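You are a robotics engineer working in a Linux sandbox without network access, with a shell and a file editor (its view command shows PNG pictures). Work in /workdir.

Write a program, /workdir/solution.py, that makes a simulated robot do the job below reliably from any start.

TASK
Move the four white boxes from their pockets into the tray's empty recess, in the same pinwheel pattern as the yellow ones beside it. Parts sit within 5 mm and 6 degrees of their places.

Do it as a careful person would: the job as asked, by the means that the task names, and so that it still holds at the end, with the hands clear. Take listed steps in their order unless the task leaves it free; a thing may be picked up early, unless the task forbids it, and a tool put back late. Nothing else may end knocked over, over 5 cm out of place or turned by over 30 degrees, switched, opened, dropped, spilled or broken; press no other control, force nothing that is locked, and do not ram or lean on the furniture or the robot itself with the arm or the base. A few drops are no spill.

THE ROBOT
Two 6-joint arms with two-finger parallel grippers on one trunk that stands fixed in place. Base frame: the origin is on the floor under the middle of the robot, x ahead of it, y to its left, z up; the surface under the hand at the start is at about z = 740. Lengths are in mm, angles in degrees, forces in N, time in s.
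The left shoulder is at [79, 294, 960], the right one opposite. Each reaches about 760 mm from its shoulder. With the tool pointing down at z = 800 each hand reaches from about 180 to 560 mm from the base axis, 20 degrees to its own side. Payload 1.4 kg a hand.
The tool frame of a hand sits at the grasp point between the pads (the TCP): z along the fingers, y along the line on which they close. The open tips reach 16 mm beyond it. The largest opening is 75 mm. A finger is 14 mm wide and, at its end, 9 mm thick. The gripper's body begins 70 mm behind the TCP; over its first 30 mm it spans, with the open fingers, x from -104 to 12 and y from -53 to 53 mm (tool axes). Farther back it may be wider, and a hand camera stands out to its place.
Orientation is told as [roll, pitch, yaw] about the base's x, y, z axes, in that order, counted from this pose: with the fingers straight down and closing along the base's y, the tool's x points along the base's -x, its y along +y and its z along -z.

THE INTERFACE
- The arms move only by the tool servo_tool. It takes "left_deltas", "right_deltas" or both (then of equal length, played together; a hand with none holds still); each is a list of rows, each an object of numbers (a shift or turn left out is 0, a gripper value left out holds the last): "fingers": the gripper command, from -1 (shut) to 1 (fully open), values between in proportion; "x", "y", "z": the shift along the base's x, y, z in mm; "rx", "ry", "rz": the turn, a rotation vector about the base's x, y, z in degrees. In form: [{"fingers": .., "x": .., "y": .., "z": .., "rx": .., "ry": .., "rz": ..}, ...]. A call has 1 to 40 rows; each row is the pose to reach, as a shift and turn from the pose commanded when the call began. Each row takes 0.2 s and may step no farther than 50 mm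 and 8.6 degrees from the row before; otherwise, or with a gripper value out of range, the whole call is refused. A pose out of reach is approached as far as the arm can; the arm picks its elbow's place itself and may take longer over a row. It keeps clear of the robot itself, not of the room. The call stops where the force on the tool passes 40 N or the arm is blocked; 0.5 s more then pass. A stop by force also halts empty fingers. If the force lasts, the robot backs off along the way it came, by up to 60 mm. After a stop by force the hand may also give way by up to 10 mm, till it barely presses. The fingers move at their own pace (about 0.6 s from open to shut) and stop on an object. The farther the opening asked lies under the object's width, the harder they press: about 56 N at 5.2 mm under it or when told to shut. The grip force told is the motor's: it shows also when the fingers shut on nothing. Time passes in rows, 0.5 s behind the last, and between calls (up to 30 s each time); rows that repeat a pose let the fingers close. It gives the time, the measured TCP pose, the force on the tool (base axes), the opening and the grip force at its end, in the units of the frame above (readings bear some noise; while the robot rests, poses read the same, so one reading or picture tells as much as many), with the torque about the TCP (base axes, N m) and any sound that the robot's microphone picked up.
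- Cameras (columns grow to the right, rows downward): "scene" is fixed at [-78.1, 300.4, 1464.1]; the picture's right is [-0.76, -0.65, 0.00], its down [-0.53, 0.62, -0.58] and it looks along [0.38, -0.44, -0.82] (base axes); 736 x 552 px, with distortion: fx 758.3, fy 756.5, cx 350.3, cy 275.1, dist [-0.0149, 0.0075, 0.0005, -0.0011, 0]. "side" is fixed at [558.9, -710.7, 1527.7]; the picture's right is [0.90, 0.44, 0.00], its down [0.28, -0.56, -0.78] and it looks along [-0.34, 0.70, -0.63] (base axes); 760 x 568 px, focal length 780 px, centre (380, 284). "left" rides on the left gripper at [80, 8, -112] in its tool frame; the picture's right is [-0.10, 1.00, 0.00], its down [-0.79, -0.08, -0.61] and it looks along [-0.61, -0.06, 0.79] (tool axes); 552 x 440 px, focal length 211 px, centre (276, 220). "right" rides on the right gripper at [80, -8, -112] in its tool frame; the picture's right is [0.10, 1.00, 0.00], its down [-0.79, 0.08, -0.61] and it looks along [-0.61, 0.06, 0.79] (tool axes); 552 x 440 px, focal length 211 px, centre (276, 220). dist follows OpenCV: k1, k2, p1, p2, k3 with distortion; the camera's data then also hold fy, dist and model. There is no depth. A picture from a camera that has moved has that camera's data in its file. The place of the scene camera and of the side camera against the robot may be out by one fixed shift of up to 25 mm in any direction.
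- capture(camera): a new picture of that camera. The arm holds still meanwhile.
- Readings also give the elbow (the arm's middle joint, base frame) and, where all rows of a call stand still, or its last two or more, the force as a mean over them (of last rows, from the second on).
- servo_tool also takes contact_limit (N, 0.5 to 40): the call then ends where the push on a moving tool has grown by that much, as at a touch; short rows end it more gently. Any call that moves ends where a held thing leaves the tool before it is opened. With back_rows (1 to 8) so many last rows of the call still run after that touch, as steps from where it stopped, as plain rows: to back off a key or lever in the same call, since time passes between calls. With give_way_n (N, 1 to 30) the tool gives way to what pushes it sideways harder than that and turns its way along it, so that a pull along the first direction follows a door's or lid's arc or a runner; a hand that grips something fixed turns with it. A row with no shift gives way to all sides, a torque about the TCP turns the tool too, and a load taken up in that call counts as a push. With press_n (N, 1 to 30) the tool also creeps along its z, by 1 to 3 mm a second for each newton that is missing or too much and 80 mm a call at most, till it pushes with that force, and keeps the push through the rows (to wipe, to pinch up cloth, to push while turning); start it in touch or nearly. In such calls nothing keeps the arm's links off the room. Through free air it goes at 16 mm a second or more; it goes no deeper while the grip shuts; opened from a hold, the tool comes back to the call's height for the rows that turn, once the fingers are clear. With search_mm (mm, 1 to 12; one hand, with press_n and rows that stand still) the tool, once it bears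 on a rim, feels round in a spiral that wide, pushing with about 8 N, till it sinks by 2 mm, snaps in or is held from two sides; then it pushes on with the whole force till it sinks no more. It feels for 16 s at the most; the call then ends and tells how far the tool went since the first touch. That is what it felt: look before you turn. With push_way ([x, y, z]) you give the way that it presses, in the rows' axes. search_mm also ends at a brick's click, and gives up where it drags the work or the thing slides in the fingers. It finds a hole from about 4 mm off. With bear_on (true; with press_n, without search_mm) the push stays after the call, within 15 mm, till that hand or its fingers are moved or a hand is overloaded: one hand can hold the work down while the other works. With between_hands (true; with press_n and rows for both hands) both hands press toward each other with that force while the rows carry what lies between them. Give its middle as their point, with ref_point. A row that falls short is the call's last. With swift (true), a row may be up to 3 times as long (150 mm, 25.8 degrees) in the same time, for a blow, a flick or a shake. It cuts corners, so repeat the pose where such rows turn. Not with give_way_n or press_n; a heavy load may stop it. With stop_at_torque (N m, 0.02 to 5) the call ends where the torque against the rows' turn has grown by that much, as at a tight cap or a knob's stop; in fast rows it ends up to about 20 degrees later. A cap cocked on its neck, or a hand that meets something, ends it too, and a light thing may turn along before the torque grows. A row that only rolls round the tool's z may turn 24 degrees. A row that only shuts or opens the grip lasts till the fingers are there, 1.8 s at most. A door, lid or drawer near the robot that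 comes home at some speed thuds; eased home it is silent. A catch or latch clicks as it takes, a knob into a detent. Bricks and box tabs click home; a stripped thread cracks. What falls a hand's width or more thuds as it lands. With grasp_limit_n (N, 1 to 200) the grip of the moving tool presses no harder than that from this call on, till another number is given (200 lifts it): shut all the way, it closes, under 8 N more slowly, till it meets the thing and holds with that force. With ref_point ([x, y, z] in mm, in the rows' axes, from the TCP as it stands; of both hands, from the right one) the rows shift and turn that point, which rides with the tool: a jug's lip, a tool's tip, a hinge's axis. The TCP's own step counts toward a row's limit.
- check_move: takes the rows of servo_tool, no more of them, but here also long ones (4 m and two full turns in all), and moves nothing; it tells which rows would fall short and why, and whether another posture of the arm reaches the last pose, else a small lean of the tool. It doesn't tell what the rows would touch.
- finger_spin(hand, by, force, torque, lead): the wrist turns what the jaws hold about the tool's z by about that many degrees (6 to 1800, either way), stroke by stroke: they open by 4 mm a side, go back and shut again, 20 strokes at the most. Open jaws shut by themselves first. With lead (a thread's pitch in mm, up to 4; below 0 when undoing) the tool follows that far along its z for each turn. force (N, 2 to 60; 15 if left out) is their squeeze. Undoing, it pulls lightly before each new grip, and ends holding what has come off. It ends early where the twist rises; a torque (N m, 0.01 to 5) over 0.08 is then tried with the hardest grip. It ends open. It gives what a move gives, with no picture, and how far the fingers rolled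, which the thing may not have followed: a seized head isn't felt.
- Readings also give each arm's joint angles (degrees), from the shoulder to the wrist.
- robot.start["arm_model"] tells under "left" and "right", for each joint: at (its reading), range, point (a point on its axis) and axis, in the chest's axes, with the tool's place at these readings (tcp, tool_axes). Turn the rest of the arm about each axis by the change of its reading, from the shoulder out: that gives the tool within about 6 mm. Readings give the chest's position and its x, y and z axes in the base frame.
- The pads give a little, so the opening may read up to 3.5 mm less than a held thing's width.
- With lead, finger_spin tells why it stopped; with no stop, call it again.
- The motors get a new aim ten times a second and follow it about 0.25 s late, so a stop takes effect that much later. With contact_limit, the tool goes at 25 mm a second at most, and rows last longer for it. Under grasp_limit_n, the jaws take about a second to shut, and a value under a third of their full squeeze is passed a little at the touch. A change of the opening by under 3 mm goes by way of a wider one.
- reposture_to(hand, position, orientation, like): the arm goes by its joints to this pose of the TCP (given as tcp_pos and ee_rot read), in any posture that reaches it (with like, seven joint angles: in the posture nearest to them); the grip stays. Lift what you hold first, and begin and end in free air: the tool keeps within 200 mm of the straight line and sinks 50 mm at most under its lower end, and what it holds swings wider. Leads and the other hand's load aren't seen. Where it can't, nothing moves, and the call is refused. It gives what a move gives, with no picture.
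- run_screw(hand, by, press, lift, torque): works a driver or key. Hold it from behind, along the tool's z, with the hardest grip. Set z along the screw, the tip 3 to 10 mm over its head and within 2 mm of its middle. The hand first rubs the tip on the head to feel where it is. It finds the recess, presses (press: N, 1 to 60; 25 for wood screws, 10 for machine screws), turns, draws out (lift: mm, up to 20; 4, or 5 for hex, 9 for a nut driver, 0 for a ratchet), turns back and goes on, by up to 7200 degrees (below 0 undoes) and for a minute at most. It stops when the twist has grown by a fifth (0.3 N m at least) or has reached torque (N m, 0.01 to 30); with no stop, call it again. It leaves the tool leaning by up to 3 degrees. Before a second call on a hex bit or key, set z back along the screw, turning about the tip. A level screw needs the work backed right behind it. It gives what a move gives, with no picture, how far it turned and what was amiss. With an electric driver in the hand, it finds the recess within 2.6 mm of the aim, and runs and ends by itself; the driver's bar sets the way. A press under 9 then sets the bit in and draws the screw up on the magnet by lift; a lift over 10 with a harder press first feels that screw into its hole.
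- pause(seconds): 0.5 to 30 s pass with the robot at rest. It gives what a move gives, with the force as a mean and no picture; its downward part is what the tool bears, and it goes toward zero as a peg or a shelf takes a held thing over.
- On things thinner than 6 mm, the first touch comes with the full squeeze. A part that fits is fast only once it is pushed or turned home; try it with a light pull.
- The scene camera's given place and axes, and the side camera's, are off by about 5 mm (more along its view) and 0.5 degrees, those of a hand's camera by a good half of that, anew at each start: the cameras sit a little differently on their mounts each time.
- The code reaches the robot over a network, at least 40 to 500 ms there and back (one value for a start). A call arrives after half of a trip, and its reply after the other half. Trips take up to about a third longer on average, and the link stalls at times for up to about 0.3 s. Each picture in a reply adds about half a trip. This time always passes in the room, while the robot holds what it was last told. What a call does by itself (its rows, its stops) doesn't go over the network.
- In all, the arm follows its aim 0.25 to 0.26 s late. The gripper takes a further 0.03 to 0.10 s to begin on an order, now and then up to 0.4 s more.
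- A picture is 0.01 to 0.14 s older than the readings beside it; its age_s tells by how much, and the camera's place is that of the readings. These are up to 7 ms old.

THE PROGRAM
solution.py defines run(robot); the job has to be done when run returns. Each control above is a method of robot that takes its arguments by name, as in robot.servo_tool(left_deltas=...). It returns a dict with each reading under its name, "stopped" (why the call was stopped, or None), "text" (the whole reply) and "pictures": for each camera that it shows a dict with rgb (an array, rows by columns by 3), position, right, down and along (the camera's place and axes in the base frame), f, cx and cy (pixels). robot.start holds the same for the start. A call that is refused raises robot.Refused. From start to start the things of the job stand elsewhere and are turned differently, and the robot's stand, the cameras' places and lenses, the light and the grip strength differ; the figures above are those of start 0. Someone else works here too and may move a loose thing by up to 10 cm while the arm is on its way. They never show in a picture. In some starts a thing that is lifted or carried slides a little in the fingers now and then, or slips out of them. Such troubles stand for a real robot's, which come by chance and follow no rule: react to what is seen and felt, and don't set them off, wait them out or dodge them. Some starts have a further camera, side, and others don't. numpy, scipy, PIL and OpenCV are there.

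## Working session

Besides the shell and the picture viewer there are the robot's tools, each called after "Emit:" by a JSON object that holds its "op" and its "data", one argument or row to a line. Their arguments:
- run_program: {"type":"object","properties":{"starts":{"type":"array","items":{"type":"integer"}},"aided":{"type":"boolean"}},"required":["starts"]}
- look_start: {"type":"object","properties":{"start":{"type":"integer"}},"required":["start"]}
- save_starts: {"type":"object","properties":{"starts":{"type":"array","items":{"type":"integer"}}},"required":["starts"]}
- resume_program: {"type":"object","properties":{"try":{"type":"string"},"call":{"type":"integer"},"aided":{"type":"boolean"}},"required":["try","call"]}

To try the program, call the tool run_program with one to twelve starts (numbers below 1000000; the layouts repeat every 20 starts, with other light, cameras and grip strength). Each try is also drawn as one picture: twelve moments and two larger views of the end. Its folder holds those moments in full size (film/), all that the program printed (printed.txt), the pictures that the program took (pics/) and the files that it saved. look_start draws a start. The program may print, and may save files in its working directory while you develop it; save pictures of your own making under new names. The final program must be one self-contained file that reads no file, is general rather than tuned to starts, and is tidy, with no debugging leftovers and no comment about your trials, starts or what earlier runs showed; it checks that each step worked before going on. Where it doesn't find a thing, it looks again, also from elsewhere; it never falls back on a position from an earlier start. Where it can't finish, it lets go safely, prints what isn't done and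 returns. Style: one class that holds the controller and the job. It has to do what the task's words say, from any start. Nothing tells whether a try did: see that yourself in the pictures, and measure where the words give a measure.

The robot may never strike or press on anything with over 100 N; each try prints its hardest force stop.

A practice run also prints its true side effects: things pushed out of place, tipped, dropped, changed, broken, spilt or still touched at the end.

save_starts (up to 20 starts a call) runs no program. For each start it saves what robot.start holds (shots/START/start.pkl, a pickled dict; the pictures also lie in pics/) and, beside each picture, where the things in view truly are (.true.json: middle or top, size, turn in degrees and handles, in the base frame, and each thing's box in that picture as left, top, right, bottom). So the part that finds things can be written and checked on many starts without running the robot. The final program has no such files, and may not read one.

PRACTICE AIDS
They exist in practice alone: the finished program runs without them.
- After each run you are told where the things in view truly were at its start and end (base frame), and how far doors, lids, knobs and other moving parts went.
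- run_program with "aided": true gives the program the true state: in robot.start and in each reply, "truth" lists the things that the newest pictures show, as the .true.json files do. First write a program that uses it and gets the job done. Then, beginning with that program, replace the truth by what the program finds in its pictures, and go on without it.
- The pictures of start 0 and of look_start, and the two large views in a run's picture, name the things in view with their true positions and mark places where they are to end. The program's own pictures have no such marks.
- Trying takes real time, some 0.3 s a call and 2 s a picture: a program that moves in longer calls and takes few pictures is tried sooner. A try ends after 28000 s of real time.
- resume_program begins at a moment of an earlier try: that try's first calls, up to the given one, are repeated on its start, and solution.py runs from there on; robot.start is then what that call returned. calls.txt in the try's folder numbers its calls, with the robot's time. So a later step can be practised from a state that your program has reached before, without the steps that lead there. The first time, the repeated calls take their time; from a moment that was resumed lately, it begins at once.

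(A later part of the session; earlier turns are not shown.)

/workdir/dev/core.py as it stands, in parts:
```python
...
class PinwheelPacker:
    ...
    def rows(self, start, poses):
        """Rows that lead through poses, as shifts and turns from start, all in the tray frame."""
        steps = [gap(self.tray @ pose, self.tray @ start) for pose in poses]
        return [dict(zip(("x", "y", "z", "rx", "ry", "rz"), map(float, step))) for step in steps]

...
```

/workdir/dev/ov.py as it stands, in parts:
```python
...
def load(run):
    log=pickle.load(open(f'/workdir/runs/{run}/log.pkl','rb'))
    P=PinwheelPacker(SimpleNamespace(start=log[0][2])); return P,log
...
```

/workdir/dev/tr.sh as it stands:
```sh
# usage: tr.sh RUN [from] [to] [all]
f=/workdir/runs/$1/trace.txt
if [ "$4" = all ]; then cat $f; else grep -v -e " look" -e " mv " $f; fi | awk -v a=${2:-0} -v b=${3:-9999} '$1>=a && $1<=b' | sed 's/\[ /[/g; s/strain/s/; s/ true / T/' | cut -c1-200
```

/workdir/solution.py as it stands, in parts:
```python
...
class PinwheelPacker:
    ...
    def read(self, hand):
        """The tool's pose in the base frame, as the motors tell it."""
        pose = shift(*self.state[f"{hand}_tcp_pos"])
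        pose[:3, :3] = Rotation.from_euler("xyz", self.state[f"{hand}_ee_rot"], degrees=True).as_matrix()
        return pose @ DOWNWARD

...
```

View /tmp/ov.png

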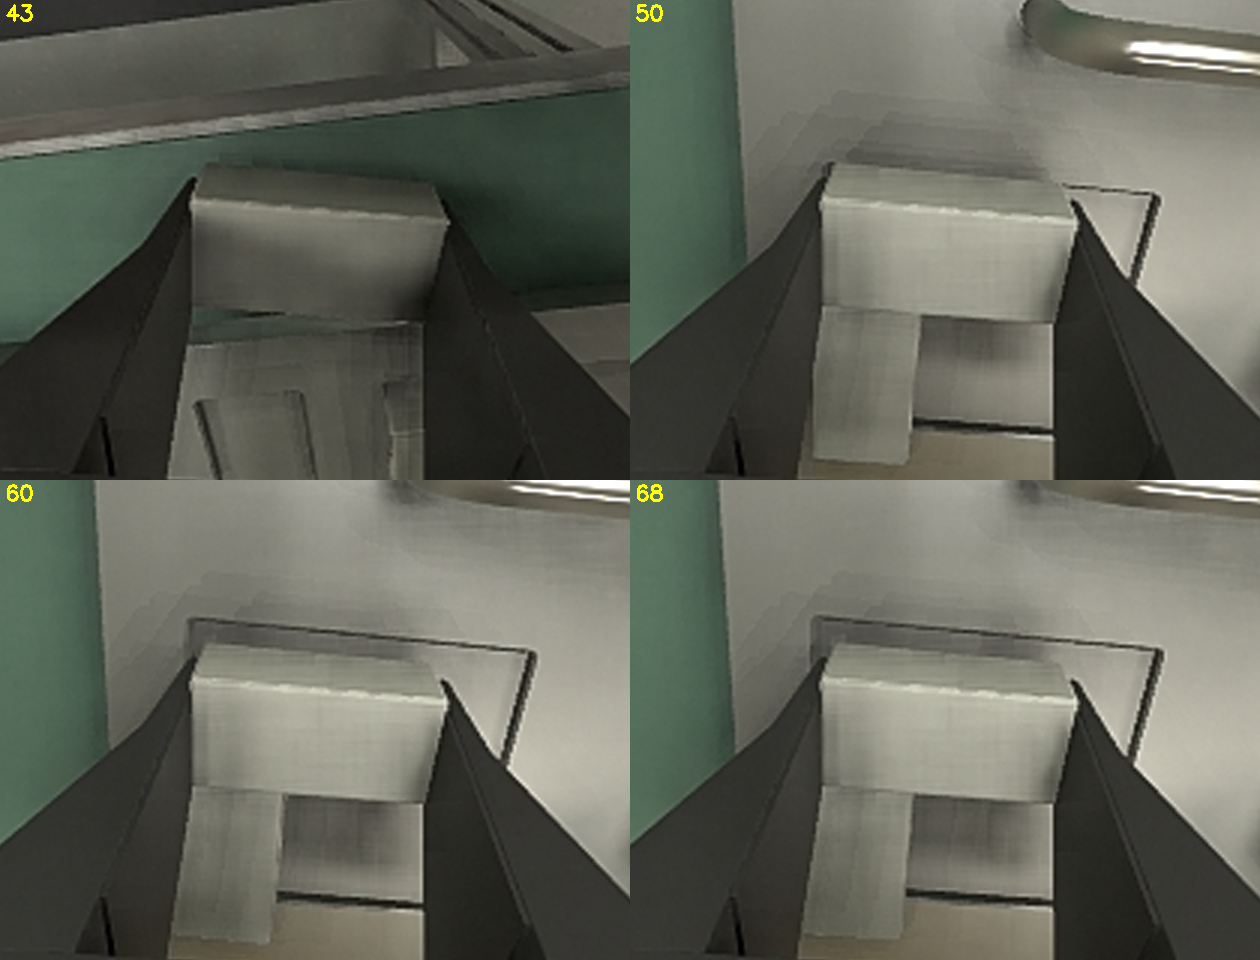

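```bash
cd /workdir && sh dev/tr.sh 010_start107 4 50 | grep -v "PICK\|PLAN"; sh dev/tr.sh 010_start107 100 187 | grep -v "PICK\|PLAN"
```

```text
  6 box [-71.9 -50.7 18.1 1.4 0.2 0.2] 0.99 79 T[-72 -52 18] -90.0 0
  8 box [-72.1 -50.7 18.3 1.4 0.1 0.1] 1.00 80 T[-72 -52 18] -90.0 0
  9 box [-72.1 -50.9 18.4 1.3 0.0 0.0] 0.99 79 T[-72 -52 18] -90.0 0
 11 box [-72.2 -50.8 18.6 1.3 0.2 0.2] 0.99 79 T[-72 -52 18] -90.0 0
 13 box [-72.2 -50.8 18.5 1.4 0.1 -0.1] 1.00 80 T[-72 -52 18] -90.0 0
 15 box [-72.5 -50.7 18.4 1.4 -0.1 -0.2] 0.91 43 T[-73 -52 18] -90.0 0
 16 PLACE
 18 held [77.9 -49.4 59.2 1.3 3.7 -89.1] 1.00 76 [0.7 0.3 -3.1 -0.1 1.0 0.1] s [0.0 0.0 0.0] T[76 -50 59] -179.0 4
 20 held [81.4 -56.9 48.5 -0.2 0.3 -90.7] 0.96 73 [0.7 -0.1 -3.5 -0.1 1.2 0.1] s [-0.5 1.3 -1.5] T[80 -58 49] 179.0 1
 22 held [81.2 -53.9 45.8 0.0 0.2 -90.3] 0.97 74 [0.5 0.1 -3.6 -0.1 1.2 0.1] s [-1.9 1.2 -1.9] T[79 -55 46] 180.0 1
 24 held [78.9 -54.3 28.2 1.8 -0.1 -90.5] 0.96 74 [0.5 -0.3 -3.4 0.1 -0.9 -0.1] s [-0.8 1.1 -2.0] T[77 -55 29] 180.0 1
 26 held [78.2 -53.3 25.8 0.2 -0.4 -89.9] 0.99 76 [0.5 -0.1 -3.5 0.1 -0.7 -0.1] s [0.2 1.7 -0.0] T[76 -54 26] -180.0 2
 28 held [79.2 -53.9 21.9 3.2 -0.4 -89.2] 0.94 50 [-0.3 -0.5 0.3 0.1 -4.1 0.0] s [-0.3 1.3 -2.8] T[78 -54 19] -179.0 2
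 30 held [81.9 -53.4 22.1 -0.5 0.1 -89.6] 0.98 52 [-0.4 -0.6 -0.2 0.0 -2.9 0.0] s [-2.3 0.6 -10.0] T[81 -53 20] -180.0 5
 32 held [81.9 -52.1 21.3 -1.9 0.4 -89.7] 0.86 65 [-0.4 -0.7 -1.2 -0.0 -0.6 0.0] s [-4.2 -1.4 -16.4] T[82 -53 19] -180.0 4
 34 held [78.5 -55.6 19.7 -4.4 -0.1 -89.9] 0.84 63 [0.2 -0.4 -2.9 -0.0 0.8 0.0] s [-0.7 2.4 5.0] T[77 -56 20] -180.0 5
 36 held [81.5 -55.6 22.4 -1.5 0.3 -90.7] 0.97 74 [0.3 -0.2 -3.1 0.0 1.5 0.0] s [-1.8 2.8 2.8] T[80 -56 23] 179.0 2
 38 held [78.5 -53.4 20.6 5.7 -0.3 -90.3] 0.98 52 [0.2 -0.2 -0.4 -0.1 -4.3 0.0] s [-0.7 2.2 0.3] T[77 -54 18] 180.0 0
 40 held [79.7 -51.0 20.2 -3.5 0.4 -89.6] 0.85 64 [-0.1 -0.8 -2.3 -0.0 0.6 0.1] s [-1.7 0.1 -6.2] T[79 -51 20] -180.0 4
 42 held [82.6 -51.3 18.6 2.5 0.8 -90.0] 0.96 49 [0.4 -0.1 -3.6 0.1 -2.3 -0.1] s [-3.4 -2.3 -10.1] T[81 -52 19] -180.0 2
 44 held [86.0 -50.2 19.3 -0.8 -0.2 -90.2] 0.96 50 [-0.3 -0.7 -2.7 0.1 -1.1 -0.1] s [-2.7 0.1 -10.2] T[85 -50 19] 180.0 3
 46 held [86.1 -50.0 19.7 -2.4 -0.3 -90.0] 0.87 61 [0.2 -0.7 -2.5 -0.0 0.5 0.0] s [-1.2 2.9 -10.5] T[85 -50 19] 180.0 3
 46 RELEASE
 50 box [85.1 -49.9 18.7 1.8 0.2 -89.3] 0.97 78 T[85 -50 18] 180.0 0
 50 SURVEY
 50 plan right box [-140.0 6.2 11.0 0.1 -0.2 86.0] slot [69.2 -93.0 18.0 0.0 0.0 180.0] grip [0.0 4.3 15.1 0.0 10.0 -90.0] 56.0 back 0.0 1.9 1.7 4.8s
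100 held [-15.0 -65.7 23.0 0.2 -0.2 89.9] 0.95 63 [-0.1 0.0 0.4 0.0 0.3 -0.1] s [-1.5 0.2 -5.8] T[-15 -66 22] 0.0 2
100 RELEASE
103 box [-15.1 -66.1 22.6 -1.1 -0.3 89.7] 0.98 82 T[-15 -66 22] 0.0 0
103 NOBOX [85.1 -49.9 18.7 1.8 0.2 -89.3] 0.00 0 T[69 -50 18] 135.0 0
103 SURVEY
103 plan right box [-71.4 53.2 18.2 0.2 -0.2 0.5] slot [69.2 -93.0 18.0 0.0 0.0 180.0] grip [0.0 4.2 15.3 0.0 -15.0 -90.0] 56.0 back 0.0 0.0 1.7 5.7s
105 box [-72.2 52.5 18.2 -1.4 -0.1 -179.7] 1.00 80 T[-72 51 18] -90.0 0
107 box [-72.1 52.5 18.4 -1.4 -0.2 -179.9] 1.00 80 T[-72 51 18] -90.0 0
109 box [-72.1 52.4 18.5 -1.5 -0.2 -180.0] 1.00 80 T[-72 51 18] -90.0 0
110 box [-72.1 52.4 18.5 -1.5 -0.2 -179.9] 1.00 80 T[-72 51 18] -90.0 0
112 box [-72.2 52.5 18.5 -1.6 -0.3 -180.0] 1.00 80 T[-72 51 18] -90.0 0
114 box [-72.7 52.5 18.6 -1.7 -0.2 180.0] 0.96 47 T[-73 51 19] -90.0 0
115 PLACE
117 held [70.1 -99.9 62.5 2.2 1.5 179.6] 0.99 74 [0.3 -0.2 -2.5 -1.7 0.0 -0.0] s [0.0 0.0 0.0] T[70 -101 63] -91.0 3
119 held [66.9 -97.4 49.7 0.5 0.2 -179.8] 0.96 72 [0.2 0.0 -2.4 -1.7 0.0 -0.0] s [-1.5 0.2 -1.8] T[66 -98 50] -90.0 0
121 held [65.4 -97.5 27.7 -2.5 0.4 -179.8] 0.99 76 [0.5 0.2 -2.3 0.5 -0.0 0.1] s [-1.7 0.6 -1.2] T[65 -99 28] -90.0 1
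123 held [64.0 -89.8 25.3 -0.9 -0.4 179.3] 0.95 73 [0.1 0.3 -2.7 0.8 -0.0 0.0] s [0.1 2.5 0.8] T[64 -91 26] -91.0 1
125 held [65.4 -86.0 25.3 0.3 -0.2 -180.0] 0.94 72 [0.2 0.3 -2.5 0.7 -0.0 0.0] s [-0.3 2.5 0.7] T[65 -87 25] -90.0 2
127 held [66.3 -85.4 19.2 3.5 -0.1 -179.9] 0.96 51 [0.2 -0.1 -2.1 -2.5 -0.0 0.0] s [-1.5 1.6 -2.4] T[66 -86 19] -90.0 2
129 held [66.3 -86.0 19.2 1.0 0.6 179.8] 0.94 49 [0.1 0.0 -1.7 -2.6 -0.0 -0.0] s [-2.7 2.3 -5.5] T[66 -86 19] -90.0 1
131 held [66.3 -86.0 19.4 0.3 0.3 179.9] 0.96 50 [-0.2 0.1 -1.6 -2.8 -0.0 0.0] s [-3.7 2.4 -9.1] T[66 -86 19] -90.0 1
133 held [69.4 -84.8 19.2 -0.4 -0.3 -179.8] 0.96 50 [0.3 0.1 -2.1 -2.5 -0.0 0.0] s [-0.5 1.5 -9.5] T[69 -85 19] -90.0 2
133 RELEASE
137 box [69.9 -84.3 18.0 -1.1 -0.2 -179.5] 0.98 65 T[70 -85 18] -90.0 0
137 NOBOX [85.1 -49.9 18.7 1.8 0.2 -89.3] 0.43 25 T[64 -46 18] 118.0 0
137 SURVEY
137 plan right box [-119.4 -204.3 11.4 0.5 0.5 150.5] slot [26.2 -78.5 18.0 0.0 0.0 90.0] grip [0.0 4.5 14.5 0.0 -5.0 -90.0] 56.0 back 0.0 0.6 1.1 3.5s
139 box [-119.8 -203.3 12.5 -1.0 -0.4 150.1] 0.99 83 T[-120 -203 11] 60.0 0
141 box [-119.3 -203.2 12.4 -1.0 -0.2 150.3] 1.00 84 T[-120 -203 11] 60.0 0
142 box [-119.2 -203.2 12.3 -1.1 -0.3 150.4] 0.98 82 T[-120 -203 11] 60.0 0
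144 box [-119.3 -203.7 12.9 -0.8 -0.5 150.5] 0.99 83 T[-120 -203 11] 60.0 0
146 box [-120.2 -202.4 12.1 -1.3 -0.4 150.5] 0.94 46 T[-121 -203 11] 60.0 0
147 PLACE
153 held [23.8 -73.0 59.5 -0.0 0.3 89.7] 0.99 70 [-0.2 -0.4 -0.3 0.0 -0.1 -0.1] s [0.0 0.0 0.0] T[22 -74 61] 0.0 2
155 held [22.7 -73.7 46.9 -0.3 0.2 90.1] 1.00 71 [-0.3 0.1 -0.5 0.0 -0.2 -0.0] s [-0.5 0.1 0.9] T[21 -74 48] 0.0 2
157 held [22.6 -73.7 39.0 0.2 -0.2 90.6] 0.94 68 [-0.3 -0.1 -0.2 0.1 -0.0 -0.1] s [-0.5 -0.4 -9.7] T[21 -74 40] 1.0 2
159 held [23.0 -73.1 38.8 0.3 -0.6 90.4] 0.89 63 [0.1 -0.1 -0.3 0.1 -0.0 -0.1] s [-0.7 -1.5 -20.3] T[21 -74 40] 1.0 2
161 held [21.3 -73.9 39.6 0.6 -0.4 90.3] 0.97 69 [-0.1 -0.1 -0.1 0.1 -0.2 -0.1] s [0.9 -1.2 4.9] T[20 -75 41] 0.0 3
163 held [23.6 -75.5 32.9 0.1 0.2 89.8] 0.89 64 [-0.1 -0.2 0.2 0.0 0.1 -0.1] s [0.2 -0.4 0.3] T[22 -76 34] 0.0 2
165 held [26.2 -75.6 27.0 1.0 0.7 89.7] 0.94 67 [-0.3 -0.1 0.6 0.0 0.0 -0.0] s [5.4 1.0 2.4] T[25 -76 28] 0.0 2
167 held [26.7 -76.0 26.1 1.0 0.5 90.2] 0.94 67 [-0.4 -0.1 0.3 0.0 -0.0 -0.0] s [10.2 2.4 3.0] T[25 -77 27] 0.0 3
169 held [27.6 -75.7 21.6 -0.0 0.2 90.2] 0.88 43 [-0.0 -0.3 0.9 0.0 -0.4 -0.0] s [9.6 3.2 -2.5] T[26 -77 22] 0.0 2
171 held [27.6 -75.7 21.6 -0.0 0.1 90.2] 0.90 44 [-0.0 -0.4 0.8 0.0 -0.4 -0.0] s [9.8 4.0 -8.4] T[26 -77 22] 0.0 2
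173 held [27.7 -75.4 21.3 -0.2 -0.2 90.1] 0.94 46 [-0.2 -0.3 0.3 -0.0 -0.6 0.0] s [10.1 4.2 -14.2] T[26 -76 22] 0.0 2
175 held [27.7 -75.5 21.3 -0.4 -0.3 89.9] 0.94 46 [-0.3 0.0 0.3 -0.0 -0.7 0.0] s [9.8 4.8 5.5] T[26 -76 22] 0.0 2
177 held [28.2 -75.1 24.5 1.0 0.1 89.8] 0.92 65 [-0.5 -0.1 0.7 0.0 -0.2 -0.0] s [13.3 5.3 2.2] T[27 -76 25] 0.0 3
179 held [27.5 -74.8 21.6 1.1 0.2 89.9] 0.92 45 [-0.2 -0.2 0.2 0.0 -0.3 -0.0] s [14.1 5.4 -4.1] T[26 -76 22] 0.0 3
181 held [27.8 -74.6 21.3 -0.1 -0.2 90.0] 0.92 45 [-0.3 -0.5 0.5 -0.0 -0.6 0.0] s [13.8 5.0 -9.4] T[26 -75 22] 0.0 2
183 held [27.7 -74.7 21.4 -0.0 -0.2 90.0] 0.98 48 [-0.2 -0.4 0.6 -0.0 -0.6 0.0] s [13.9 5.0 -15.0] T[26 -75 22] 0.0 2
183 RELEASE
187 box [25.7 -76.6 18.9 -0.4 -0.1 90.2] 0.93 66 T[26 -76 18] 0.0 0
187 box [84.3 -43.7 17.7 -2.5 -0.8 -90.6] 0.70 32 T[68 -41 18] 104.0 0
187 box [71.2 -85.7 18.3 -0.1 0.1 -179.6] 0.98 42 T[70 -85 18] -90.0 0
187 SURVEY
187 plan right box [-15.1 -66.1 22.6 -1.1 -0.3 89.7] slot [19.8 -35.5 23.0 0.0 0.0 0.0] grip [-0.0 -4.2 15.3 0.0 -15.0 90.0] 56.0 back 21.0 1.1 0.0 1.4s
```

```bash
cd /workdir && sh dev/tr.sh 010_start105 132 175 all | cut -c1-170; echo; sh dev/tr.sh 010_start102 118 190 | grep -v "PICK\|PLAN"
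```

```text
132 mv r 4 [1.4 -1.4 -15.0 0.1 -0.0 -0.5] -> [22.2 -34.5 51.1 -1.2 -15.3 90.4] F [-0.6 -0.2 -0.4] op 54.9  t 219.8
133 look 0.94 144 tool [22.1 -33.5 51.9 -1.1 -15.2 90.6] err [5.7 -17.6 -6.2 -2.7 3.1 2.7]
133 held [22.9 -29.1 38.2 -0.1 -1.1 0.2] 0.95 69 [0.5 -0.3 -0.0 -2.2 0.0 -0.1] s [0.5 -3.6 -2.1] T[23 -30 38] 90.0 1
134 mv r 3 [-3.0 -2.8 -10.2 0.1 1.1 -0.2] -> [19.1 -36.8 40.0 -0.4 -15.4 89.9] F [0.8 0.9 -0.7] op 54.9  t 221.5
135 look 0.93 132 tool [18.7 -36.4 40.0 -0.4 -15.4 90.0] err [5.3 -17.1 -6.2 -2.7 3.1 2.8]
135 held [19.4 -31.6 25.9 2.9 -0.3 -0.1] 0.93 56 [0.5 0.1 -0.4 0.6 0.1 -0.0] s [0.5 -3.0 -0.3] T[19 -33 26] 90.0 1
136 mv r 3 [0.4 -9.2 0.2 -2.9 0.4 0.1] -> [17.7 -41.4 38.7 0.4 -13.5 90.1] F [0.5 -0.5 -0.9] op 54.9  t 223.1
137 look 0.95 133 tool [17.4 -40.7 39.1 0.6 -13.7 90.0] err [5.0 -16.5 -5.8 -2.5 3.3 2.8]
137 held [17.7 -36.3 24.4 1.3 0.6 0.1] 0.95 54 [0.4 0.1 -0.9 0.7 0.1 -0.1] s [2.0 -7.2 1.2] T[17 -38 25] 90.0 1
138 mv r 2 [1.9 0.3 -3.9 -1.3 -0.6 -0.1] -> [21.3 -40.2 36.9 -0.1 -12.6 90.1] F [0.2 1.5 -0.3] op 54.9  t 224.6
139 look 0.95 128 tool [21.6 -41.0 36.4 -0.0 -12.5 90.1] err [5.3 -17.2 -6.3 -2.6 3.4 2.8]
139 held [21.9 -36.9 22.9 -0.3 -0.0 0.1] 0.98 51 [0.3 0.1 0.4 0.3 0.0 -0.0] s [0.0 -7.4 -0.5] T[22 -37 23] 90.0 2
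139 RELEASE
140 mv r 2 [0.0 5.4 0.0 0.0 0.0 -0.0] -> [20.8 -38.2 36.1 0.1 -12.1 90.3] F [-0.5 -0.3 0.9] op 54.9  t 226.0
141 mv r 3 [0 0 0 0 0 0] -> [20.7 -38.2 36.2 -0.0 -11.8 90.1] F [-0.1 -0.3 -0.2] op 72.7  t 227.5
142 mv r 7 [0.0 0.0 34.0 0.0 0.0 0.0] -> [19.5 -39.5 63.5 0.3 -11.5 89.9] F [0.4 -1.3 -0.3] op 72.7  t 229.5
143 look 0.98 153 tool [20.3 -41.0 63.7 0.3 -11.5 89.8] err [6.1 -18.8 -6.1 -2.6 3.4 2.7]
143 box [24.1 -37.4 22.0 0.7 1.6 -2.1] 0.85 71 T[23 -37 21] 90.0 5
143 box [28.7 -79.3 17.8 0.5 -0.8 89.8] 0.86 48 T[29 -80 18] 180.0 0
143 box [85.5 -47.6 18.4 0.9 -0.2 -89.9] 1.00 56 T[85 -48 18] -180.0 0
143 box [71.5 -90.6 18.2 -1.0 -0.5 -179.9] 0.92 72 T[71 -91 18] -90.0 0
143 SURVEY
143 push right axis 0 box [24.1 -37.4 22.0 0.7 1.6 -2.1] way [-11.0 -4.4 23.3 0.0 -15.0 90.0] 0.0
143 PUSH_HOME
144 mv r 3 [0 0 0 0 0 0] -> [21.2 -40.7 66.6 0.3 -11.5 89.8] F [0.2 0.2 -0.6] op 0.0  t 231.8
145 mv r 5 [-36.1 -0.9 9.7 3.5 -0.3 0.2] -> [-13.7 -45.5 76.7 -0.2 -14.4 89.7] F [-0.2 0.4 0.1] op 0.0  t 233.5
146 look 0.98 231 tool [-12.5 -46.0 76.6 -0.1 -14.2 89.7] err [7.2 -19.3 -6.2 -2.8 3.4 2.7]
146 box [24.0 -37.5 21.9 1.0 2.3 -2.1] 0.95 71 T[23 -37 21] 90.0 5
147 mv r 5 [-2.4 4.1 -17.3 0.8 0.1 0.3] -> [-12.9 -39.5 65.1 -0.9 -15.2 90.3] F [-0.1 -0.7 0.8] op 0.0  t 235.5
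148 look 0.98 211 tool [-12.3 -40.3 65.2 -1.0 -15.1 90.3] err [7.7 -20.0 -6.1 -2.9 3.3 2.6]
148 box [23.8 -37.7 22.1 0.8 2.6 -2.1] 0.96 71 T[23 -37 21] 90.0 5
149 mv r 2 [-2.9 -1.8 0.0 -0.1 1.0 -0.1] -> [-15.7 -40.8 63.4 -0.1 -15.3 90.1] F [0.7 0.1 0.5] op 0.0  t 236.8
150 look 0.93 200 tool [-16.1 -40.1 63.6 -0.1 -15.4 90.2] err [7.4 -19.3 -5.9 -2.9 3.3 2.7]
150 box [23.8 -37.8 22.3 0.7 2.9 -1.8] 0.89 65 T[23 -37 21] 90.0 5
151 look 0.95 203 tool [-16.2 -40.1 63.6 -0.2 -15.4 90.2] err [7.3 -19.3 -5.9 -2.9 3.3 2.7]
151 box [23.5 -37.9 22.4 0.7 3.1 -1.6] 0.93 69 T[23 -37 21] 90.0 5
152 mv r 6 [0.7 -2.3 -28.3 -0.4 0.2 -0.1] -> [-17.3 -41.4 36.3 0.3 -15.0 90.0] F [-0.3 -0.5 -0.3] op 0.0  t 239.4
153 look 0.95 142 tool [-18.0 -40.8 36.7 0.3 -15.2 89.9] err [6.7 -18.7 -5.5 -2.7 3.2 2.6]
153 box [23.0 -38.8 22.8 0.7 3.5 -1.7] 0.90 65 T[23 -37 21] 90.0 5
154 mv r 8 [26.7 0.8 -1.5 -0.2 -0.3 -0.0] -> [6.9 -41.4 33.1 0.5 -14.8 89.7] F [-2.3 -1.0 0.7] op 0.0  t 242.0
155 look 0.89 156 tool [6.1 -39.7 32.9 0.7 -14.8 89.8] err [5.9 -17.1 -5.7 -2.7 3.3 2.8]
156 mv r 3 [6.6 -0.2 2.4 0.2 -0.6 -0.0] -> [7.1 -39.8 34.6 1.2 -14.7 89.8] F [-2.2 0.1 -0.9] op 0.0  t 243.5
157 look 0.89 158 tool [6.7 -39.4 34.8 1.3 -14.8 89.8] err [5.5 -16.7 -5.5 -2.6 3.4 2.9]
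158 mv r 4 [-13.5 0.1 0.0 -0.0 0.0 -0.0] -> [0.4 -39.7 31.3 0.7 -15.2 89.9] F [1.2 0.8 0.3] op 0.0  t 245.2
159 mv r 7 [0.0 0.0 34.0 -0.0 -0.0 -0.0] -> [-0.9 -39.6 62.3 0.8 -15.2 89.9] F [0.6 -0.4 -0.5] op 0.0  t 247.2
160 look 0.97 204 tool [0.7 -42.1 61.3 0.7 -15.2 89.7] err [7.0 -19.3 -6.5 -2.6 3.3 2.6]
160 box [43.1 -36.5 18.3 0.9 -0.2 0.1] 1.00 60 T[43 -37 18] 91.0 0
160 box [29.3 -79.3 18.0 0.1 -1.0 89.9] 0.98 48 T[29 -80 18] 180.0 0
160 box [86.0 -47.7 18.3 0.5 -0.3 -90.2] 1.00 42 T[85 -48 18] -180.0 0
160 box [71.9 -90.8 18.4 -1.2 -0.6 -179.8] 0.98 50 T[71 -91 18] -90.0 0
160 SURVEY
160 INSPECT
161 mv r 17 [54.2 -22.4 48.7 -4.6 3.6 -89.8] -> [75.0 -53.2 126.4 -4.3 -14.3 1.6] F [-2.3 -0.6 0.3] op 0.0  t 252.1
162 mv r 3 [20.1 10.9 16.4 0.0 0.0 0.0] -> [80.4 -50.5 89.4 -4.8 -13.3 1.7] F [-7.3 -3.2 -2.1] op 0.0  t 253.0
162 SETBACK the hand is held up
162 RECOVER
162 LET_GO
163 mv r 3 [0 0 0 0 0 0] -> [60.2 -59.6 59.7 -7.4 -7.9 2.0] F [-1.1 -0.7 -0.7] op 16.8 stopped in row 3 (right hand): the arm was blocked; the commanded pose is now the m
163 SETBACK the arm stopped: stopped in row 3 (right hand): the arm was blocked; the commanded pose is now the measured one
163 LET_GO
164 mv r 3 [0.0 0.0 10.3 -0.0 0.0 0.0] -> [51.4 -63.8 52.6 -8.3 -6.0 2.0] F [-16.2 -6.7 -2.9] op 16.8  t 255.6
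164 SURVEY
164 INSPECT
165 mv r 5 [3.6 -0.4 57.4 8.3 -3.8 -0.8] -> [52.1 -62.2 49.2 -7.9 -6.2 2.1] F [-0.2 -0.5 -0.7] op 16.8 stopped in row 3 (right hand): the arm was blocked (hand on somethi
165 SETBACK the arm stopped: stopped in row 3 (right hand): the arm was blocked (hand on something outside); the commanded pose is now the measured one
165 RECOVER
165 LET_GO
166 mv r 5 [0.0 0.0 20.8 0.0 -0.0 -0.0] -> [59.8 -57.9 81.5 -6.7 -8.6 2.0] F [0.1 0.1 0.0] op 16.8  t 258.4
166 SURVEY
166 INSPECT
167 mv r 5 [-4.9 -6.3 28.5 6.6 -1.3 -1.0] -> [40.5 -72.4 84.6 -2.8 -5.0 0.1] F [3.2 0.8 -0.7] op 16.8  t 260.2
168 mv r 2 [-14.5 -8.1 0.0 0.0 0.0 0.0] -> [34.6 -76.2 101.4 -1.4 -8.0 -0.1] F [2.4 1.9 0.3] op 16.8  t 261.2
168 SETBACK the hand is held up
168 RECOVER
168 LET_GO
169 mv r 2 [0.0 0.0 5.0 0.0 0.0 0.0] -> [37.7 -74.9 109.4 -1.0 -8.8 -0.0] F [1.0 1.4 0.6] op 16.8  t 262.2
169 SURVEY
169 INSPECT
170 mv r 4 [17.3 10.6 0.6 1.0 -1.3 0.2] -> [49.8 -67.3 109.2 -0.2 -9.8 0.0] F [-2.4 -0.9 -0.9] op 16.8  t 263.8
171 mv r 3 [0 0 0 0 0 0] -> [51.3 -66.3 110.0 -0.2 -9.7 0.0] F [-1.6 -0.1 0.5] op 75.1  t 265.4
172 look 0.94 176 tool [44.2 -66.1 110.8 -0.2 -9.1 -0.0] err [-0.0 -19.0 -5.7 -2.6 3.9 2.6]
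172 box [85.7 -48.0 17.8 1.2 -0.5 -91.0] 0.98 51 T[85 -48 18] -180.0 0
172 box [71.5 -91.1 17.9 0.0 0.0 179.8] 1.00 43 T[71 -91 18] -90.0 0
172 box [28.6 -79.4 18.3 -1.2 -0.3 89.3] 0.94 46 T[29 -79 18] 179.0 0
172 box [42.6 -36.8 18.1 0.1 -0.6 0.7] 0.96 52 T[43 -37 18] 90.0 0
173 mv r 18 [-253.5 -237.2 129.2 0.2 9.1 0.4] -> [-206.3 -305.5 238.3 -0.6 0.4 0.1] F [0.5 -0.7 0.2] op 75.1  t 273.5

118 box [-157.8 -24.5 11.2 -0.4 -0.3 -87.6] 0.94 79 T[-158 -24 11] 3.0 0
120 box [-157.9 -24.6 10.9 -0.2 0.7 -87.5] 0.88 74 T[-158 -24 11] 3.0 0
122 box [-157.9 -24.5 10.9 0.3 0.3 -90.0] 0.86 38 T[-157 -24 11] 2.0 0
123 PLACE
125 held [60.1 -47.9 63.0 -0.2 -0.1 -90.1] 0.91 51 [0.7 -0.4 0.2 -0.6 0.0 -0.0] s [0.0 0.0 0.0] T[60 -48 62] 0.0 0
127 held [61.5 -46.2 50.5 -0.1 -0.2 -90.2] 0.89 50 [0.6 -0.0 0.7 -0.6 -0.0 -0.0] s [-1.4 1.3 -2.1] T[61 -46 50] 0.0 1
129 held [60.7 -45.7 28.7 -0.2 0.8 -90.1] 0.91 50 [0.4 -0.4 0.3 0.3 -0.0 0.0] s [-1.8 1.4 -3.3] T[61 -45 28] 0.0 1
131 held [62.0 -48.3 28.6 -0.1 0.6 -89.7] 0.91 50 [0.3 -0.2 -0.1 0.2 -0.0 0.0] s [-1.5 -4.1 -3.6] T[62 -48 28] 0.0 0
133 held [61.9 -47.9 28.6 -0.2 1.1 -89.2] 0.93 51 [0.3 -0.2 0.1 0.1 -0.0 0.0] s [-1.3 -11.3 -3.5] T[62 -47 28] 1.0 1
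135 held [61.8 -47.7 29.0 -0.5 0.6 -89.5] 0.87 48 [0.4 -0.2 0.7 0.1 -0.0 -0.0] s [-1.4 -11.1 -16.2] T[62 -48 28] 1.0 0
137 held [61.9 -48.2 28.8 0.1 0.4 -89.4] 0.91 50 [0.7 -0.2 0.5 0.2 -0.0 -0.0] s [-1.2 -10.9 5.3] T[62 -48 28] 1.0 0
139 held [61.8 -48.4 28.9 0.0 0.4 -89.9] 0.87 48 [0.6 -0.2 0.7 0.4 -0.0 -0.0] s [-1.1 -10.3 -7.5] T[62 -48 28] 0.0 0
141 held [62.0 -48.6 28.6 -0.3 -0.2 -90.1] 0.91 50 [0.4 -0.3 0.4 0.4 -0.0 -0.0] s [-1.2 -10.2 -20.3] T[62 -48 28] 0.0 1
143 held [61.1 -51.4 29.8 -0.5 -0.8 -90.4] 0.89 49 [0.2 -0.2 0.4 0.4 -0.0 0.0] s [-1.0 -7.9 3.9] T[61 -51 29] 0.0 1
145 held [61.0 -51.6 30.0 0.1 0.2 -90.3] 0.93 51 [0.7 -0.2 0.5 0.5 -0.0 -0.0] s [-0.4 -12.1 3.1] T[61 -52 29] 0.0 0
147 held [60.8 -51.8 29.7 0.1 0.2 -90.1] 0.89 49 [0.3 -0.4 -0.1 0.4 -0.0 0.0] s [-0.5 -12.0 -11.0] T[61 -52 29] 0.0 0
149 held [60.9 -51.8 29.6 0.2 0.2 -90.1] 0.89 49 [0.6 -0.4 0.2 0.3 -0.0 -0.0] s [-0.2 -11.7 -24.1] T[61 -52 29] 0.0 0
149 SETBACK the box does not go down into its place
149 RECOVER
149 SET_ASIDE
149 SET_DOWN
151 SETBACK the hand is held up
151 SETBACK the hand is held up
151 SET_ASIDE
151 SET_DOWN
153 held [-9.4 -40.2 50.0 1.1 -2.7 -90.4] 0.91 50 [0.7 -0.3 0.3 -0.4 0.0 -0.0] s [0.0 0.0 0.0] T[-9 -40 49] 0.0 3
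155 held [-14.4 -32.4 49.8 0.2 -1.8 -90.2] 0.95 52 [0.5 -0.5 -0.1 -0.4 0.1 -0.0] s [-1.8 5.0 0.4] T[-14 -32 49] 0.0 1
157 held [-14.0 -32.4 49.6 0.3 -1.9 -90.3] 0.95 52 [0.7 -0.5 0.3 -0.4 0.1 -0.0] s [-3.6 11.0 -16.0] T[-14 -32 49] 0.0 2
157 RELEASE
161 NOBOX [-15.4 -34.4 50.5 0.0 -1.2 -90.2] 0.51 38 T[-33 -35 25] 7.0 90
161 NOBOX [26.7 -77.4 18.7 -1.7 0.4 90.4] 0.25 7 T[4 -80 25] 144.0 90
161 box [69.7 -95.1 18.5 0.2 -0.1 179.9] 1.00 56 T[69 -94 18] -90.0 0
161 SURVEY
168 new [-31.6 -32.0 23.0 -0.1 -0.5 77.5] 0.78 73 T[-33 -35 25] 7.0 90
168 plan right box [-31.6 -32.0 23.0 -0.1 -0.5 77.5] slot [83.8 -50.0 18.0 0.0 0.0 -90.0] grip [4.2 -0.0 15.3 0.0 -15.0 180.0] 28.0 back 0.0 0.5 1.1 4.2s
172 box [-29.8 -28.9 21.9 -1.8 2.4 -103.7] 0.73 61 T[-33 -35 25] 7.0 90
174 box [-30.0 -28.6 22.0 -2.0 2.9 -103.8] 0.70 59 T[-33 -35 25] 7.0 90
176 box [-29.5 -28.4 21.9 -1.5 2.8 -103.9] 0.69 58 T[-33 -35 25] 7.0 90
177 box [-29.5 -28.5 22.0 -1.7 3.1 -103.9] 0.75 63 T[-33 -35 25] 7.0 90
179 box [-29.3 -26.7 21.8 -1.0 3.5 -104.0] 0.74 62 T[-33 -35 25] 7.0 90
181 box [-33.9 -26.1 22.5 -0.5 3.0 -102.5] 0.79 60 T[-33 -35 25] 7.0 90
183 box [-34.1 -27.2 23.0 0.4 2.5 -102.7] 0.73 55 T[-33 -35 25] 7.0 90
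185 box [-29.2 -29.8 24.4 -0.8 2.0 -103.6] 0.81 52 T[-33 -35 25] 7.0 90
187 box [-29.1 -28.7 23.4 -0.6 2.1 -104.0] 0.70 59 T[-33 -35 25] 7.0 90
187 SETBACK the fingers did not get down beside the box
187 RECOVER
187 LET_GO
188 SURVEY
188 plan right box [-71.5 52.5 18.2 0.2 -0.3 0.5] slot [83.8 -50.0 18.0 0.0 0.0 -90.0] grip [4.2 -0.0 15.3 0.0 -15.0 180.0] 28.0 back 0.0 0.4 1.1 4.5s
190 box [-70.9 52.3 18.1 0.4 0.9 180.0] 1.00 80 T[-72 52 18] -90.0 0
```

```bash
cd /workdir/dev && python3 - <<'EOF'
import pickle
log=pickle.load(open('/workdir/runs/010_start105/log.pkl','rb'))
for i in range(159,171):
    n,kw,r=log[i]
    print(i,n,r.get('clock'),r.get('right_tcp_pos'),r.get('right_ee_rot'),r.get('right_joint angles'),r.get('right_elbow'))
print(log[161][2]['text'][:900])
for r in log[161][1]['right_deltas']: print({k:round(v,1) for k,v in r.items()})
print(log[0][2]['arm_model']['right']['range'])
EOF
ls ../runs/010_start105/film
```

```text
159 servo_tool 247.2 [473.0, -69.3, 807.8] [-2.7, -17.9, 87.7] [28.7, 46.4, 0.0, 78.3, 43.5, 76.2, -57.1] [243.0, -197.0, 1143.8]
160 capture None None None None None
161 servo_tool 252.1 [547.3, -80.8, 872.9] [-1.6, -17.6, -2.1] [25.1, 67.1, 0.0, 24.3, 73.5, 99.3, 26.2] [297.3, -189.7, 1062.1]
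162 servo_tool 253.0 [552.7, -78.1, 835.9] [-2.1, -16.6, -2.0] [25.1, 72.0, 0.0, 23.1, 71.0, 99.4, 26.2] [306.7, -185.0, 1042.5]
163 servo_tool 254.3 [532.4, -87.1, 806.2] [-4.7, -11.3, -1.4] [25.1, 72.3, 0.0, 29.2, 70.6, 99.3, 26.3] [308.5, -183.8, 1039.2]
164 servo_tool 255.6 [523.6, -91.3, 799.1] [-5.7, -9.4, -1.3] [25.1, 71.5, 0.0, 32.5, 70.1, 99.3, 26.3] [305.5, -185.0, 1045.7]
165 servo_tool 256.8 [524.3, -89.7, 795.7] [-5.3, -9.6, -1.2] [25.1, 71.4, 0.0, 33.3, 69.0, 99.0, 26.2] [305.5, -185.0, 1045.7]
166 servo_tool 258.4 [532.1, -85.4, 828.0] [-4.0, -12.0, -1.4] [25.2, 70.6, 0.0, 27.5, 73.0, 98.9, 26.3] [304.2, -186.9, 1048.7]
167 servo_tool 260.2 [512.7, -99.8, 831.1] [0.0, -8.3, -3.2] [22.9, 61.1, 0.0, 45.5, 66.0, 93.6, 25.8] [291.1, -202.0, 1090.4]
168 servo_tool 261.2 [506.7, -103.6, 847.9] [1.4, -11.2, -3.5] [22.7, 53.1, 0.0, 56.6, 59.6, 93.6, 25.7] [273.3, -208.3, 1118.5]
169 servo_tool 262.2 [509.9, -102.3, 855.9] [1.8, -12.0, -3.5] [22.7, 52.7, 0.0, 55.5, 60.2, 93.6, 25.7] [271.6, -211.2, 1118.6]
170 servo_tool 263.8 [522.0, -94.8, 855.7] [2.6, -13.0, -3.5] [22.9, 55.9, 0.0, 49.7, 61.6, 93.4, 25.8] [279.6, -204.1, 1110.5]
clock: 252.1
left_tcp_pos: [263.4, 345.8, 982.6]
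left_ee_rot: [-2.2, -1.4, -1.8]
left_contact_force: [-0.1, 0.2, 0.1]
left_mean force: [-0.18, 0.01, 0.03]
left_ft_torque: [0.0, 0.04, -0.03]
left_opening: 75.1
left_grip_force: 0.1
left_joint angles: [-11.9, -5.3, 0.0, 108.9, 75.6, 87.5, -13.7]
left_elbow: [54.7, 300.9, 1223.1]
right_tcp_pos: [547.3, -80.8, 872.9]
right_ee_rot: [-1.6, -17.6, -2.1]
right_contact_force: [-2.3, -0.6, 0.3]
right_mean force: [-2.65, -1.15, -0.04]
right_ft_torque: [0.05, -0.14, 0.05]
right_opening: 0.0
right_grip_force: 38.0
right_joint angles: [25.1, 67.1, 0.0, 24.3, 73.5, 99.3, 26.2]
right_elbow: [297.3, -189.7, 1062.1]
right joints allow a turn about the tool's z of: [90.0, -10.0]
chest position: [-0.0, 0.0, 960.0]
chest axes: [[1.0, 0.0, 0.0], [0.0, 1.0, 0.0], [0.0, 0.0, 1.0]]
{'x': 0.0, 'y': 0.0, 'z': 6.0, 'rx': 0.0, 'ry': 0.0, 'rz': 0.0}
{'x': 3.9, 'y': -1.6, 'z': 9.0, 'rx': -0.4, 'ry': -0.0, 'rz': -6.4}
{'x': 7.7, 'y': -3.2, 'z': 12.1, 'rx': -0.7, 'ry': -0.0, 'rz': -12.8}
{'x': 11.6, 'y': -4.8, 'z': 15.1, 'rx': -1.1, 'ry': 0.0, 'rz': -19.3}
{'x': 15.5, 'y': -6.4, 'z': 18.2, 'rx': -1.5, 'ry': 0.2, 'rz': -25.7}
{'x': 19.4, 'y': -8.0, 'z': 21.2, 'rx': -1.9, 'ry': 0.3, 'rz': -32.1}
{'x': 23.2, 'y': -9.6, 'z': 24.3, 'rx': -2.2, 'ry': 0.5, 'rz': -38.5}
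{'x': 27.1, 'y': -11.2, 'z': 27.3, 'rx': -2.6, 'ry': 0.7, 'rz': -44.9}
{'x': 31.0, 'y': -12.8, 'z': 30.4, 'rx': -2.9, 'ry': 1.0, 'rz': -51.3}
{'x': 34.9, 'y': -14.4, 'z': 33.4, 'rx': -3.3, 'ry': 1.3, 'rz': -57.7}
{'x': 38.7, 'y': -16.0, 'z': 36.5, 'rx': -3.6, 'ry': 1.7, 'rz': -64.2}
{'x': 42.6, 'y': -17.6, 'z': 39.5, 'rx': -3.9, 'ry': 2.1, 'rz': -70.6}
{'x': 46.5, 'y': -19.2, 'z': 42.6, 'rx': -4.1, 'ry': 2.5, 'rz': -77.0}
{'x': 50.3, 'y': -20.8, 'z': 45.6, 'rx': -4.4, 'ry': 3.0, 'rz': -83.4}
{'x': 54.2, 'y': -22.4, 'z': 48.7, 'rx': -4.6, 'ry': 3.6, 'rz': -89.8}
{'x': 54.2, 'y': -22.4, 'z': 48.7, 'rx': -4.6, 'ry': 3.6, 'rz': -89.8}
{'x': 54.2, 'y': -22.4, 'z': 48.7, 'rx': -4.6, 'ry': 3.6, 'rz': -89.8}
[[-148.0, 173.0], [-88.0, 118.0], [0.0, 0.0], [2.0, 175.0], [-88.0, 88.0], [2.0, 178.0], [-118.0, 118.0]]
00_0s.png
01_50s.png
02_73s.png
03_85s.png
04_101s.png
05_121s.png
06_137s.png
07_170s.png
08_189s.png
09_212s.png
10_252s.png
11_274s.png
```

```bash
cd /workdir/dev && cat > t13.py <<'EOF'
import pickle,glob,sys,numpy as np
np.set_printoptions(precision=0,suppress=True,linewidth=200)
E=[]
for f in sorted(sum((glob.glob(f'/workdir/runs/{p}*/log.pkl') for p in sys.argv[1:]),[])):
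    log=pickle.load(open(f,'rb')); st=dict(log[0][2]); off={'left':np.zeros(3),'right':np.zeros(3)}
    for i,(n,kw,r) in enumerate(log[:260]):
        if n!='servo_tool': continue
        h='left' if 'left_deltas' in kw else 'right'; rows=kw[h+'_deltas']
        a=np.array([rows[-1].get(k,0) for k in 'xyz']); d=np.array(r[h+'_tcp_pos'])-st[h+'_tcp_pos']
        off[h]+=a-d
        if r['stopped']: off[h][:]=0
        J=r[h+'_joint angles']
        if r[h+'_tcp_pos'][2]>800:
            E.append((J[3],np.linalg.norm(a-d),np.linalg.norm(a),np.linalg.norm(off[h])))
            if np.linalg.norm(a-d)>15: print(f.split('/')[-2],i,len(rows),'asked',a,'miss',a-d,'off',off[h],'J',np.array(st[h+'_joint angles'])[[1,3,4]],np.array(J)[[1,3,4]])
        st.update(r)
E=np.array(E)
for lo in range(20,130,10):
    m=(E[:,0]>=lo)&(E[:,0]<lo+10)
    if m.any(): print(lo,m.sum(),np.percentile(E[m,1],[50,90,100]),np.percentile(E[m,3],[50,90,100]))
EOF
python3 t13.py 008 009 010_start103 010_start105 010_start106 010_start109
```

```text
008_start1 120 7 asked [ 15. -14. -25.] miss [  5.  -9. -22.] off [ 11. -13. -28.] J [49. 72. 58.] [50. 70. 58.]
008_start1 122 6 asked [  6. -10. -23.] miss [  4.  -8. -21.] off [ 15. -21. -49.] J [50. 70. 58.] [50. 70. 57.]
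008_start1 124 5 asked [ 16.  -8. -14.] miss [-55.  -4.   3.] off [-39. -25. -46.] J [50. 70. 57.] [75. 25. 78.]
010_start105 161 17 asked [ 54. -22.  49.] miss [-20. -11. -16.] off [-18. -10. -10.] J [46. 78. 44.] [67. 24. 74.]
010_start105 162 3 asked [20. 11. 16.] miss [15.  8. 53.] off [-3. -2. 43.] J [67. 24. 74.] [72. 23. 71.]
010_start105 163 3 asked [0 0 0] miss [20.  9. 30.] off [0. 0. 0.] J [72. 23. 71.] [72. 29. 71.]
010_start105 167 5 asked [-5. -6. 28.] miss [15.  8. 25.] off [ 7.  4. 14.] J [71. 28. 73.] [61. 46. 66.]
010_start105 168 2 asked [-15.  -8.   0.] miss [ -9.  -4. -17.] off [-2. -1. -3.] J [61. 46. 66.] [53. 57. 60.]
010_start109 17 18 asked [152.   3.  24.] miss [82.  1. -9.] off [0. 0. 0.] J [ 21. 127.  30.] [ 24. 112.  33.]
20 7 [28. 55. 56.] [15. 52. 65.]
40 14 [ 5.  9. 30.] [ 3.  8. 16.]
50 52 [ 4.  8. 19.] [2. 7. 8.]
60 45 [ 3.  8. 10.] [4. 7. 8.]
70 65 [ 4.  9. 24.] [ 3.  7. 55.]
80 61 [3. 6. 8.] [3. 5. 6.]
90 43 [ 4.  7. 10.] [3. 5. 6.]
100 61 [3. 5. 8.] [3. 4. 7.]
110 21 [ 3.  6. 83.] [3. 4. 5.]
120 11 [5. 7. 9.] [2. 3. 3.]
```

```bash
cd /workdir && sed -n 157,164p runs/010_start105/calls.txt | cut -c1-150; python3 - <<'EOF'
import pickle
log=pickle.load(open('/workdir/runs/010_start105/log.pkl','rb'))
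rows=log[161][1]['right_deltas']
open('/workdir/solution.py','w').write(f'''
import numpy as np
from scipy.spatial.transform import Rotation as R
ROWS={rows!r}
def show(tag,r): print(tag,r['clock'],r['right_tcp_pos'],r['right_ee_rot'],r['right_joint angles'],r['right_contact_force'],r['stopped'])
def rel(a,b):
    p=[b[k]-a[k] for k in 'xyz']; q=(R.from_rotvec([b[k] for k in ('rx','ry','rz')],degrees=True)*R.from_rotvec([a[k] for k in ('rx','ry','rz')],degrees=True).inv()).as_rotvec(degrees=True)
    return dict(zip(('x','y','z','rx','ry','rz'),map(float,[*p,*q])))
def run(robot):
    z=dict.fromkeys(('x','y','z','rx','ry','rz'),0.0)
    print(robot.check_move(right_deltas=ROWS)['text'][:500])
    show('same',robot.servo_tool(right_deltas=ROWS))
    for k in range(5): show('wait',robot.pause(seconds=0.5))
''')
EOF
```

```text
157 243.6 s capture
158 245.2 s servo_tool
159 247.2 s servo_tool
160 247.3 s capture
161 252.1 s servo_tool
162 253.0 s servo_tool
163 254.3 s servo_tool
164 255.6 s servo_tool
```

Emit:
{"op": "resume_program", "data": {
  "try": "010_start105",
  "call": 160,
  "aided": true
}}

```text
start 105: the program ran to its end; ended at 256 s after 7 calls; force stops 0; side effects: none; picture: runs/011_start105/film.png
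truly, at the start (base frame, mm): pallet box middle [405.0, 12.0, 758.0], turned -90.0 degrees; pallet box middle [405.0, -40.0, 758.0], turned -90.0 degrees; pallet box middle [405.0, -92.0, 758.0], turned -90.0 degrees; pallet box middle [356.0, -209.0, 751.0], turned 48.0 degrees; steel roller middle [405.0, -308.0, 757.0], turned -90.0 degrees; steel roller middle [405.0, -356.0, 757.0], turned -90.0 degrees; brake roller middle [405.0, -404.0, 757.0], turned -90.0 degrees; steel roller middle [529.0, -308.0, 757.0], turned -90.0 degrees; pallet tray middle [477.0, -40.0, 767.0], turned -90.0 degrees; pallet box middle [503.0, 10.0, 758.0], turned -180.0 degrees; steel roller middle [405.0, -452.0, 757.0], turned -90.0 degrees; steel roller middle [529.0, -356.0, 757.0], turned -90.0 degrees; pallet box middle [518.0, 53.0, 758.0], turned 90.0 degrees; brake roller middle [529.0, -404.0, 757.0], turned -90.0 degrees; pallet box middle [546.0, -5.0, 758.0], turned -90.0 degrees; pallet box middle [561.0, 38.0, 758.0], turned 0.0 degrees
truly, at the end (base frame, mm): pallet box middle [505.0, -120.0, 758.0], turned 180.0 degrees; pallet box middle [548.0, -131.0, 758.0], turned -90.0 degrees; pallet box middle [562.0, -88.0, 758.0], turned -180.0 degrees; pallet box middle [520.0, -77.0, 758.0], turned 91.0 degrees; pallet tray middle [477.0, -40.0, 767.0], turned -90.0 degrees; pallet box middle [546.0, -5.0, 758.0], turned -90.0 degrees; pallet box middle [503.0, 10.0, 758.0], turned -180.0 degrees; pallet box middle [561.0, 38.0, 758.0], turned 0.0 degrees; pallet box middle [518.0, 53.0, 758.0], turned 90.0 degrees; steel roller middle [529.0, -308.0, 757.0], turned -90.0 degrees; steel roller middle [405.0, -308.0, 757.0], turned -90.0 degrees; steel roller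 middle [529.0, -356.0, 757.0], turned -90.0 degrees; steel roller middle [405.0, -356.0, 757.0], turned -90.0 degrees; brake roller middle [529.0, -404.0, 757.0], turned -90.0 degrees; brake roller middle [405.0, -404.0, 757.0], turned -90.0 degrees; steel roller middle [405.0, -452.0, 757.0], turned -90.0 degrees
every row is in reach
same 250.0 [539.9, -84.4, 874.8] [-2.4, -16.3, -1.7] [25.1, 65.8, 0.0, 26.4, 74.3, 99.4, 26.0] [-2.5, -1.4, -1.1] None
wait 251.1 [547.3, -81.1, 868.9] [-1.7, -17.6, -1.9] [25.0, 66.6, 0.0, 26.5, 72.0, 99.4, 26.0] [-3.3, -1.1, -1.3] None
wait 252.2 [538.1, -85.5, 854.7] [-3.1, -14.9, -1.5] [25.0, 66.6, 0.0, 29.4, 71.9, 99.4, 26.0] [-8.3, -3.3, -2.1] None
wait 253.3 [538.1, -85.6, 854.7] [-3.1, -14.9, -1.5] [25.0, 66.6, 0.0, 29.4, 71.9, 99.4, 26.0] [-8.5, -4.3, -2.0] None
wait 254.5 [538.1, -85.6, 854.7] [-3.1, -14.9, -1.5] [25.0, 66.6, 0.0, 29.4, 71.9, 99.4, 26.0] [-8.5, -4.2, -1.6] None
wait 255.6 [538.1, -85.6, 854.6] [-3.1, -14.9, -1.5] [25.0, 66.6, 0.0, 29.4, 71.9, 99.4, 26.0] [-9.1, -3.5, -0.9] None
```

```bash
cd /workdir && python3 - <<'EOF'
s=open('solution.py').read()
s=s[:s.index("    print(robot.check_move")]+'''    prev=z
    for k in (1,3,5,7,9,11,13,14):
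        a=ROWS[k-1]; b=ROWS[k]
        show(k,robot.servo_tool(right_deltas=[rel(prev,a),rel(prev,b)])); prev=b
    for k in range(2): show('wait',robot.pause(seconds=0.5))
'''
open('solution.py','w').write(s)
EOF
```

```text
(no output)
```

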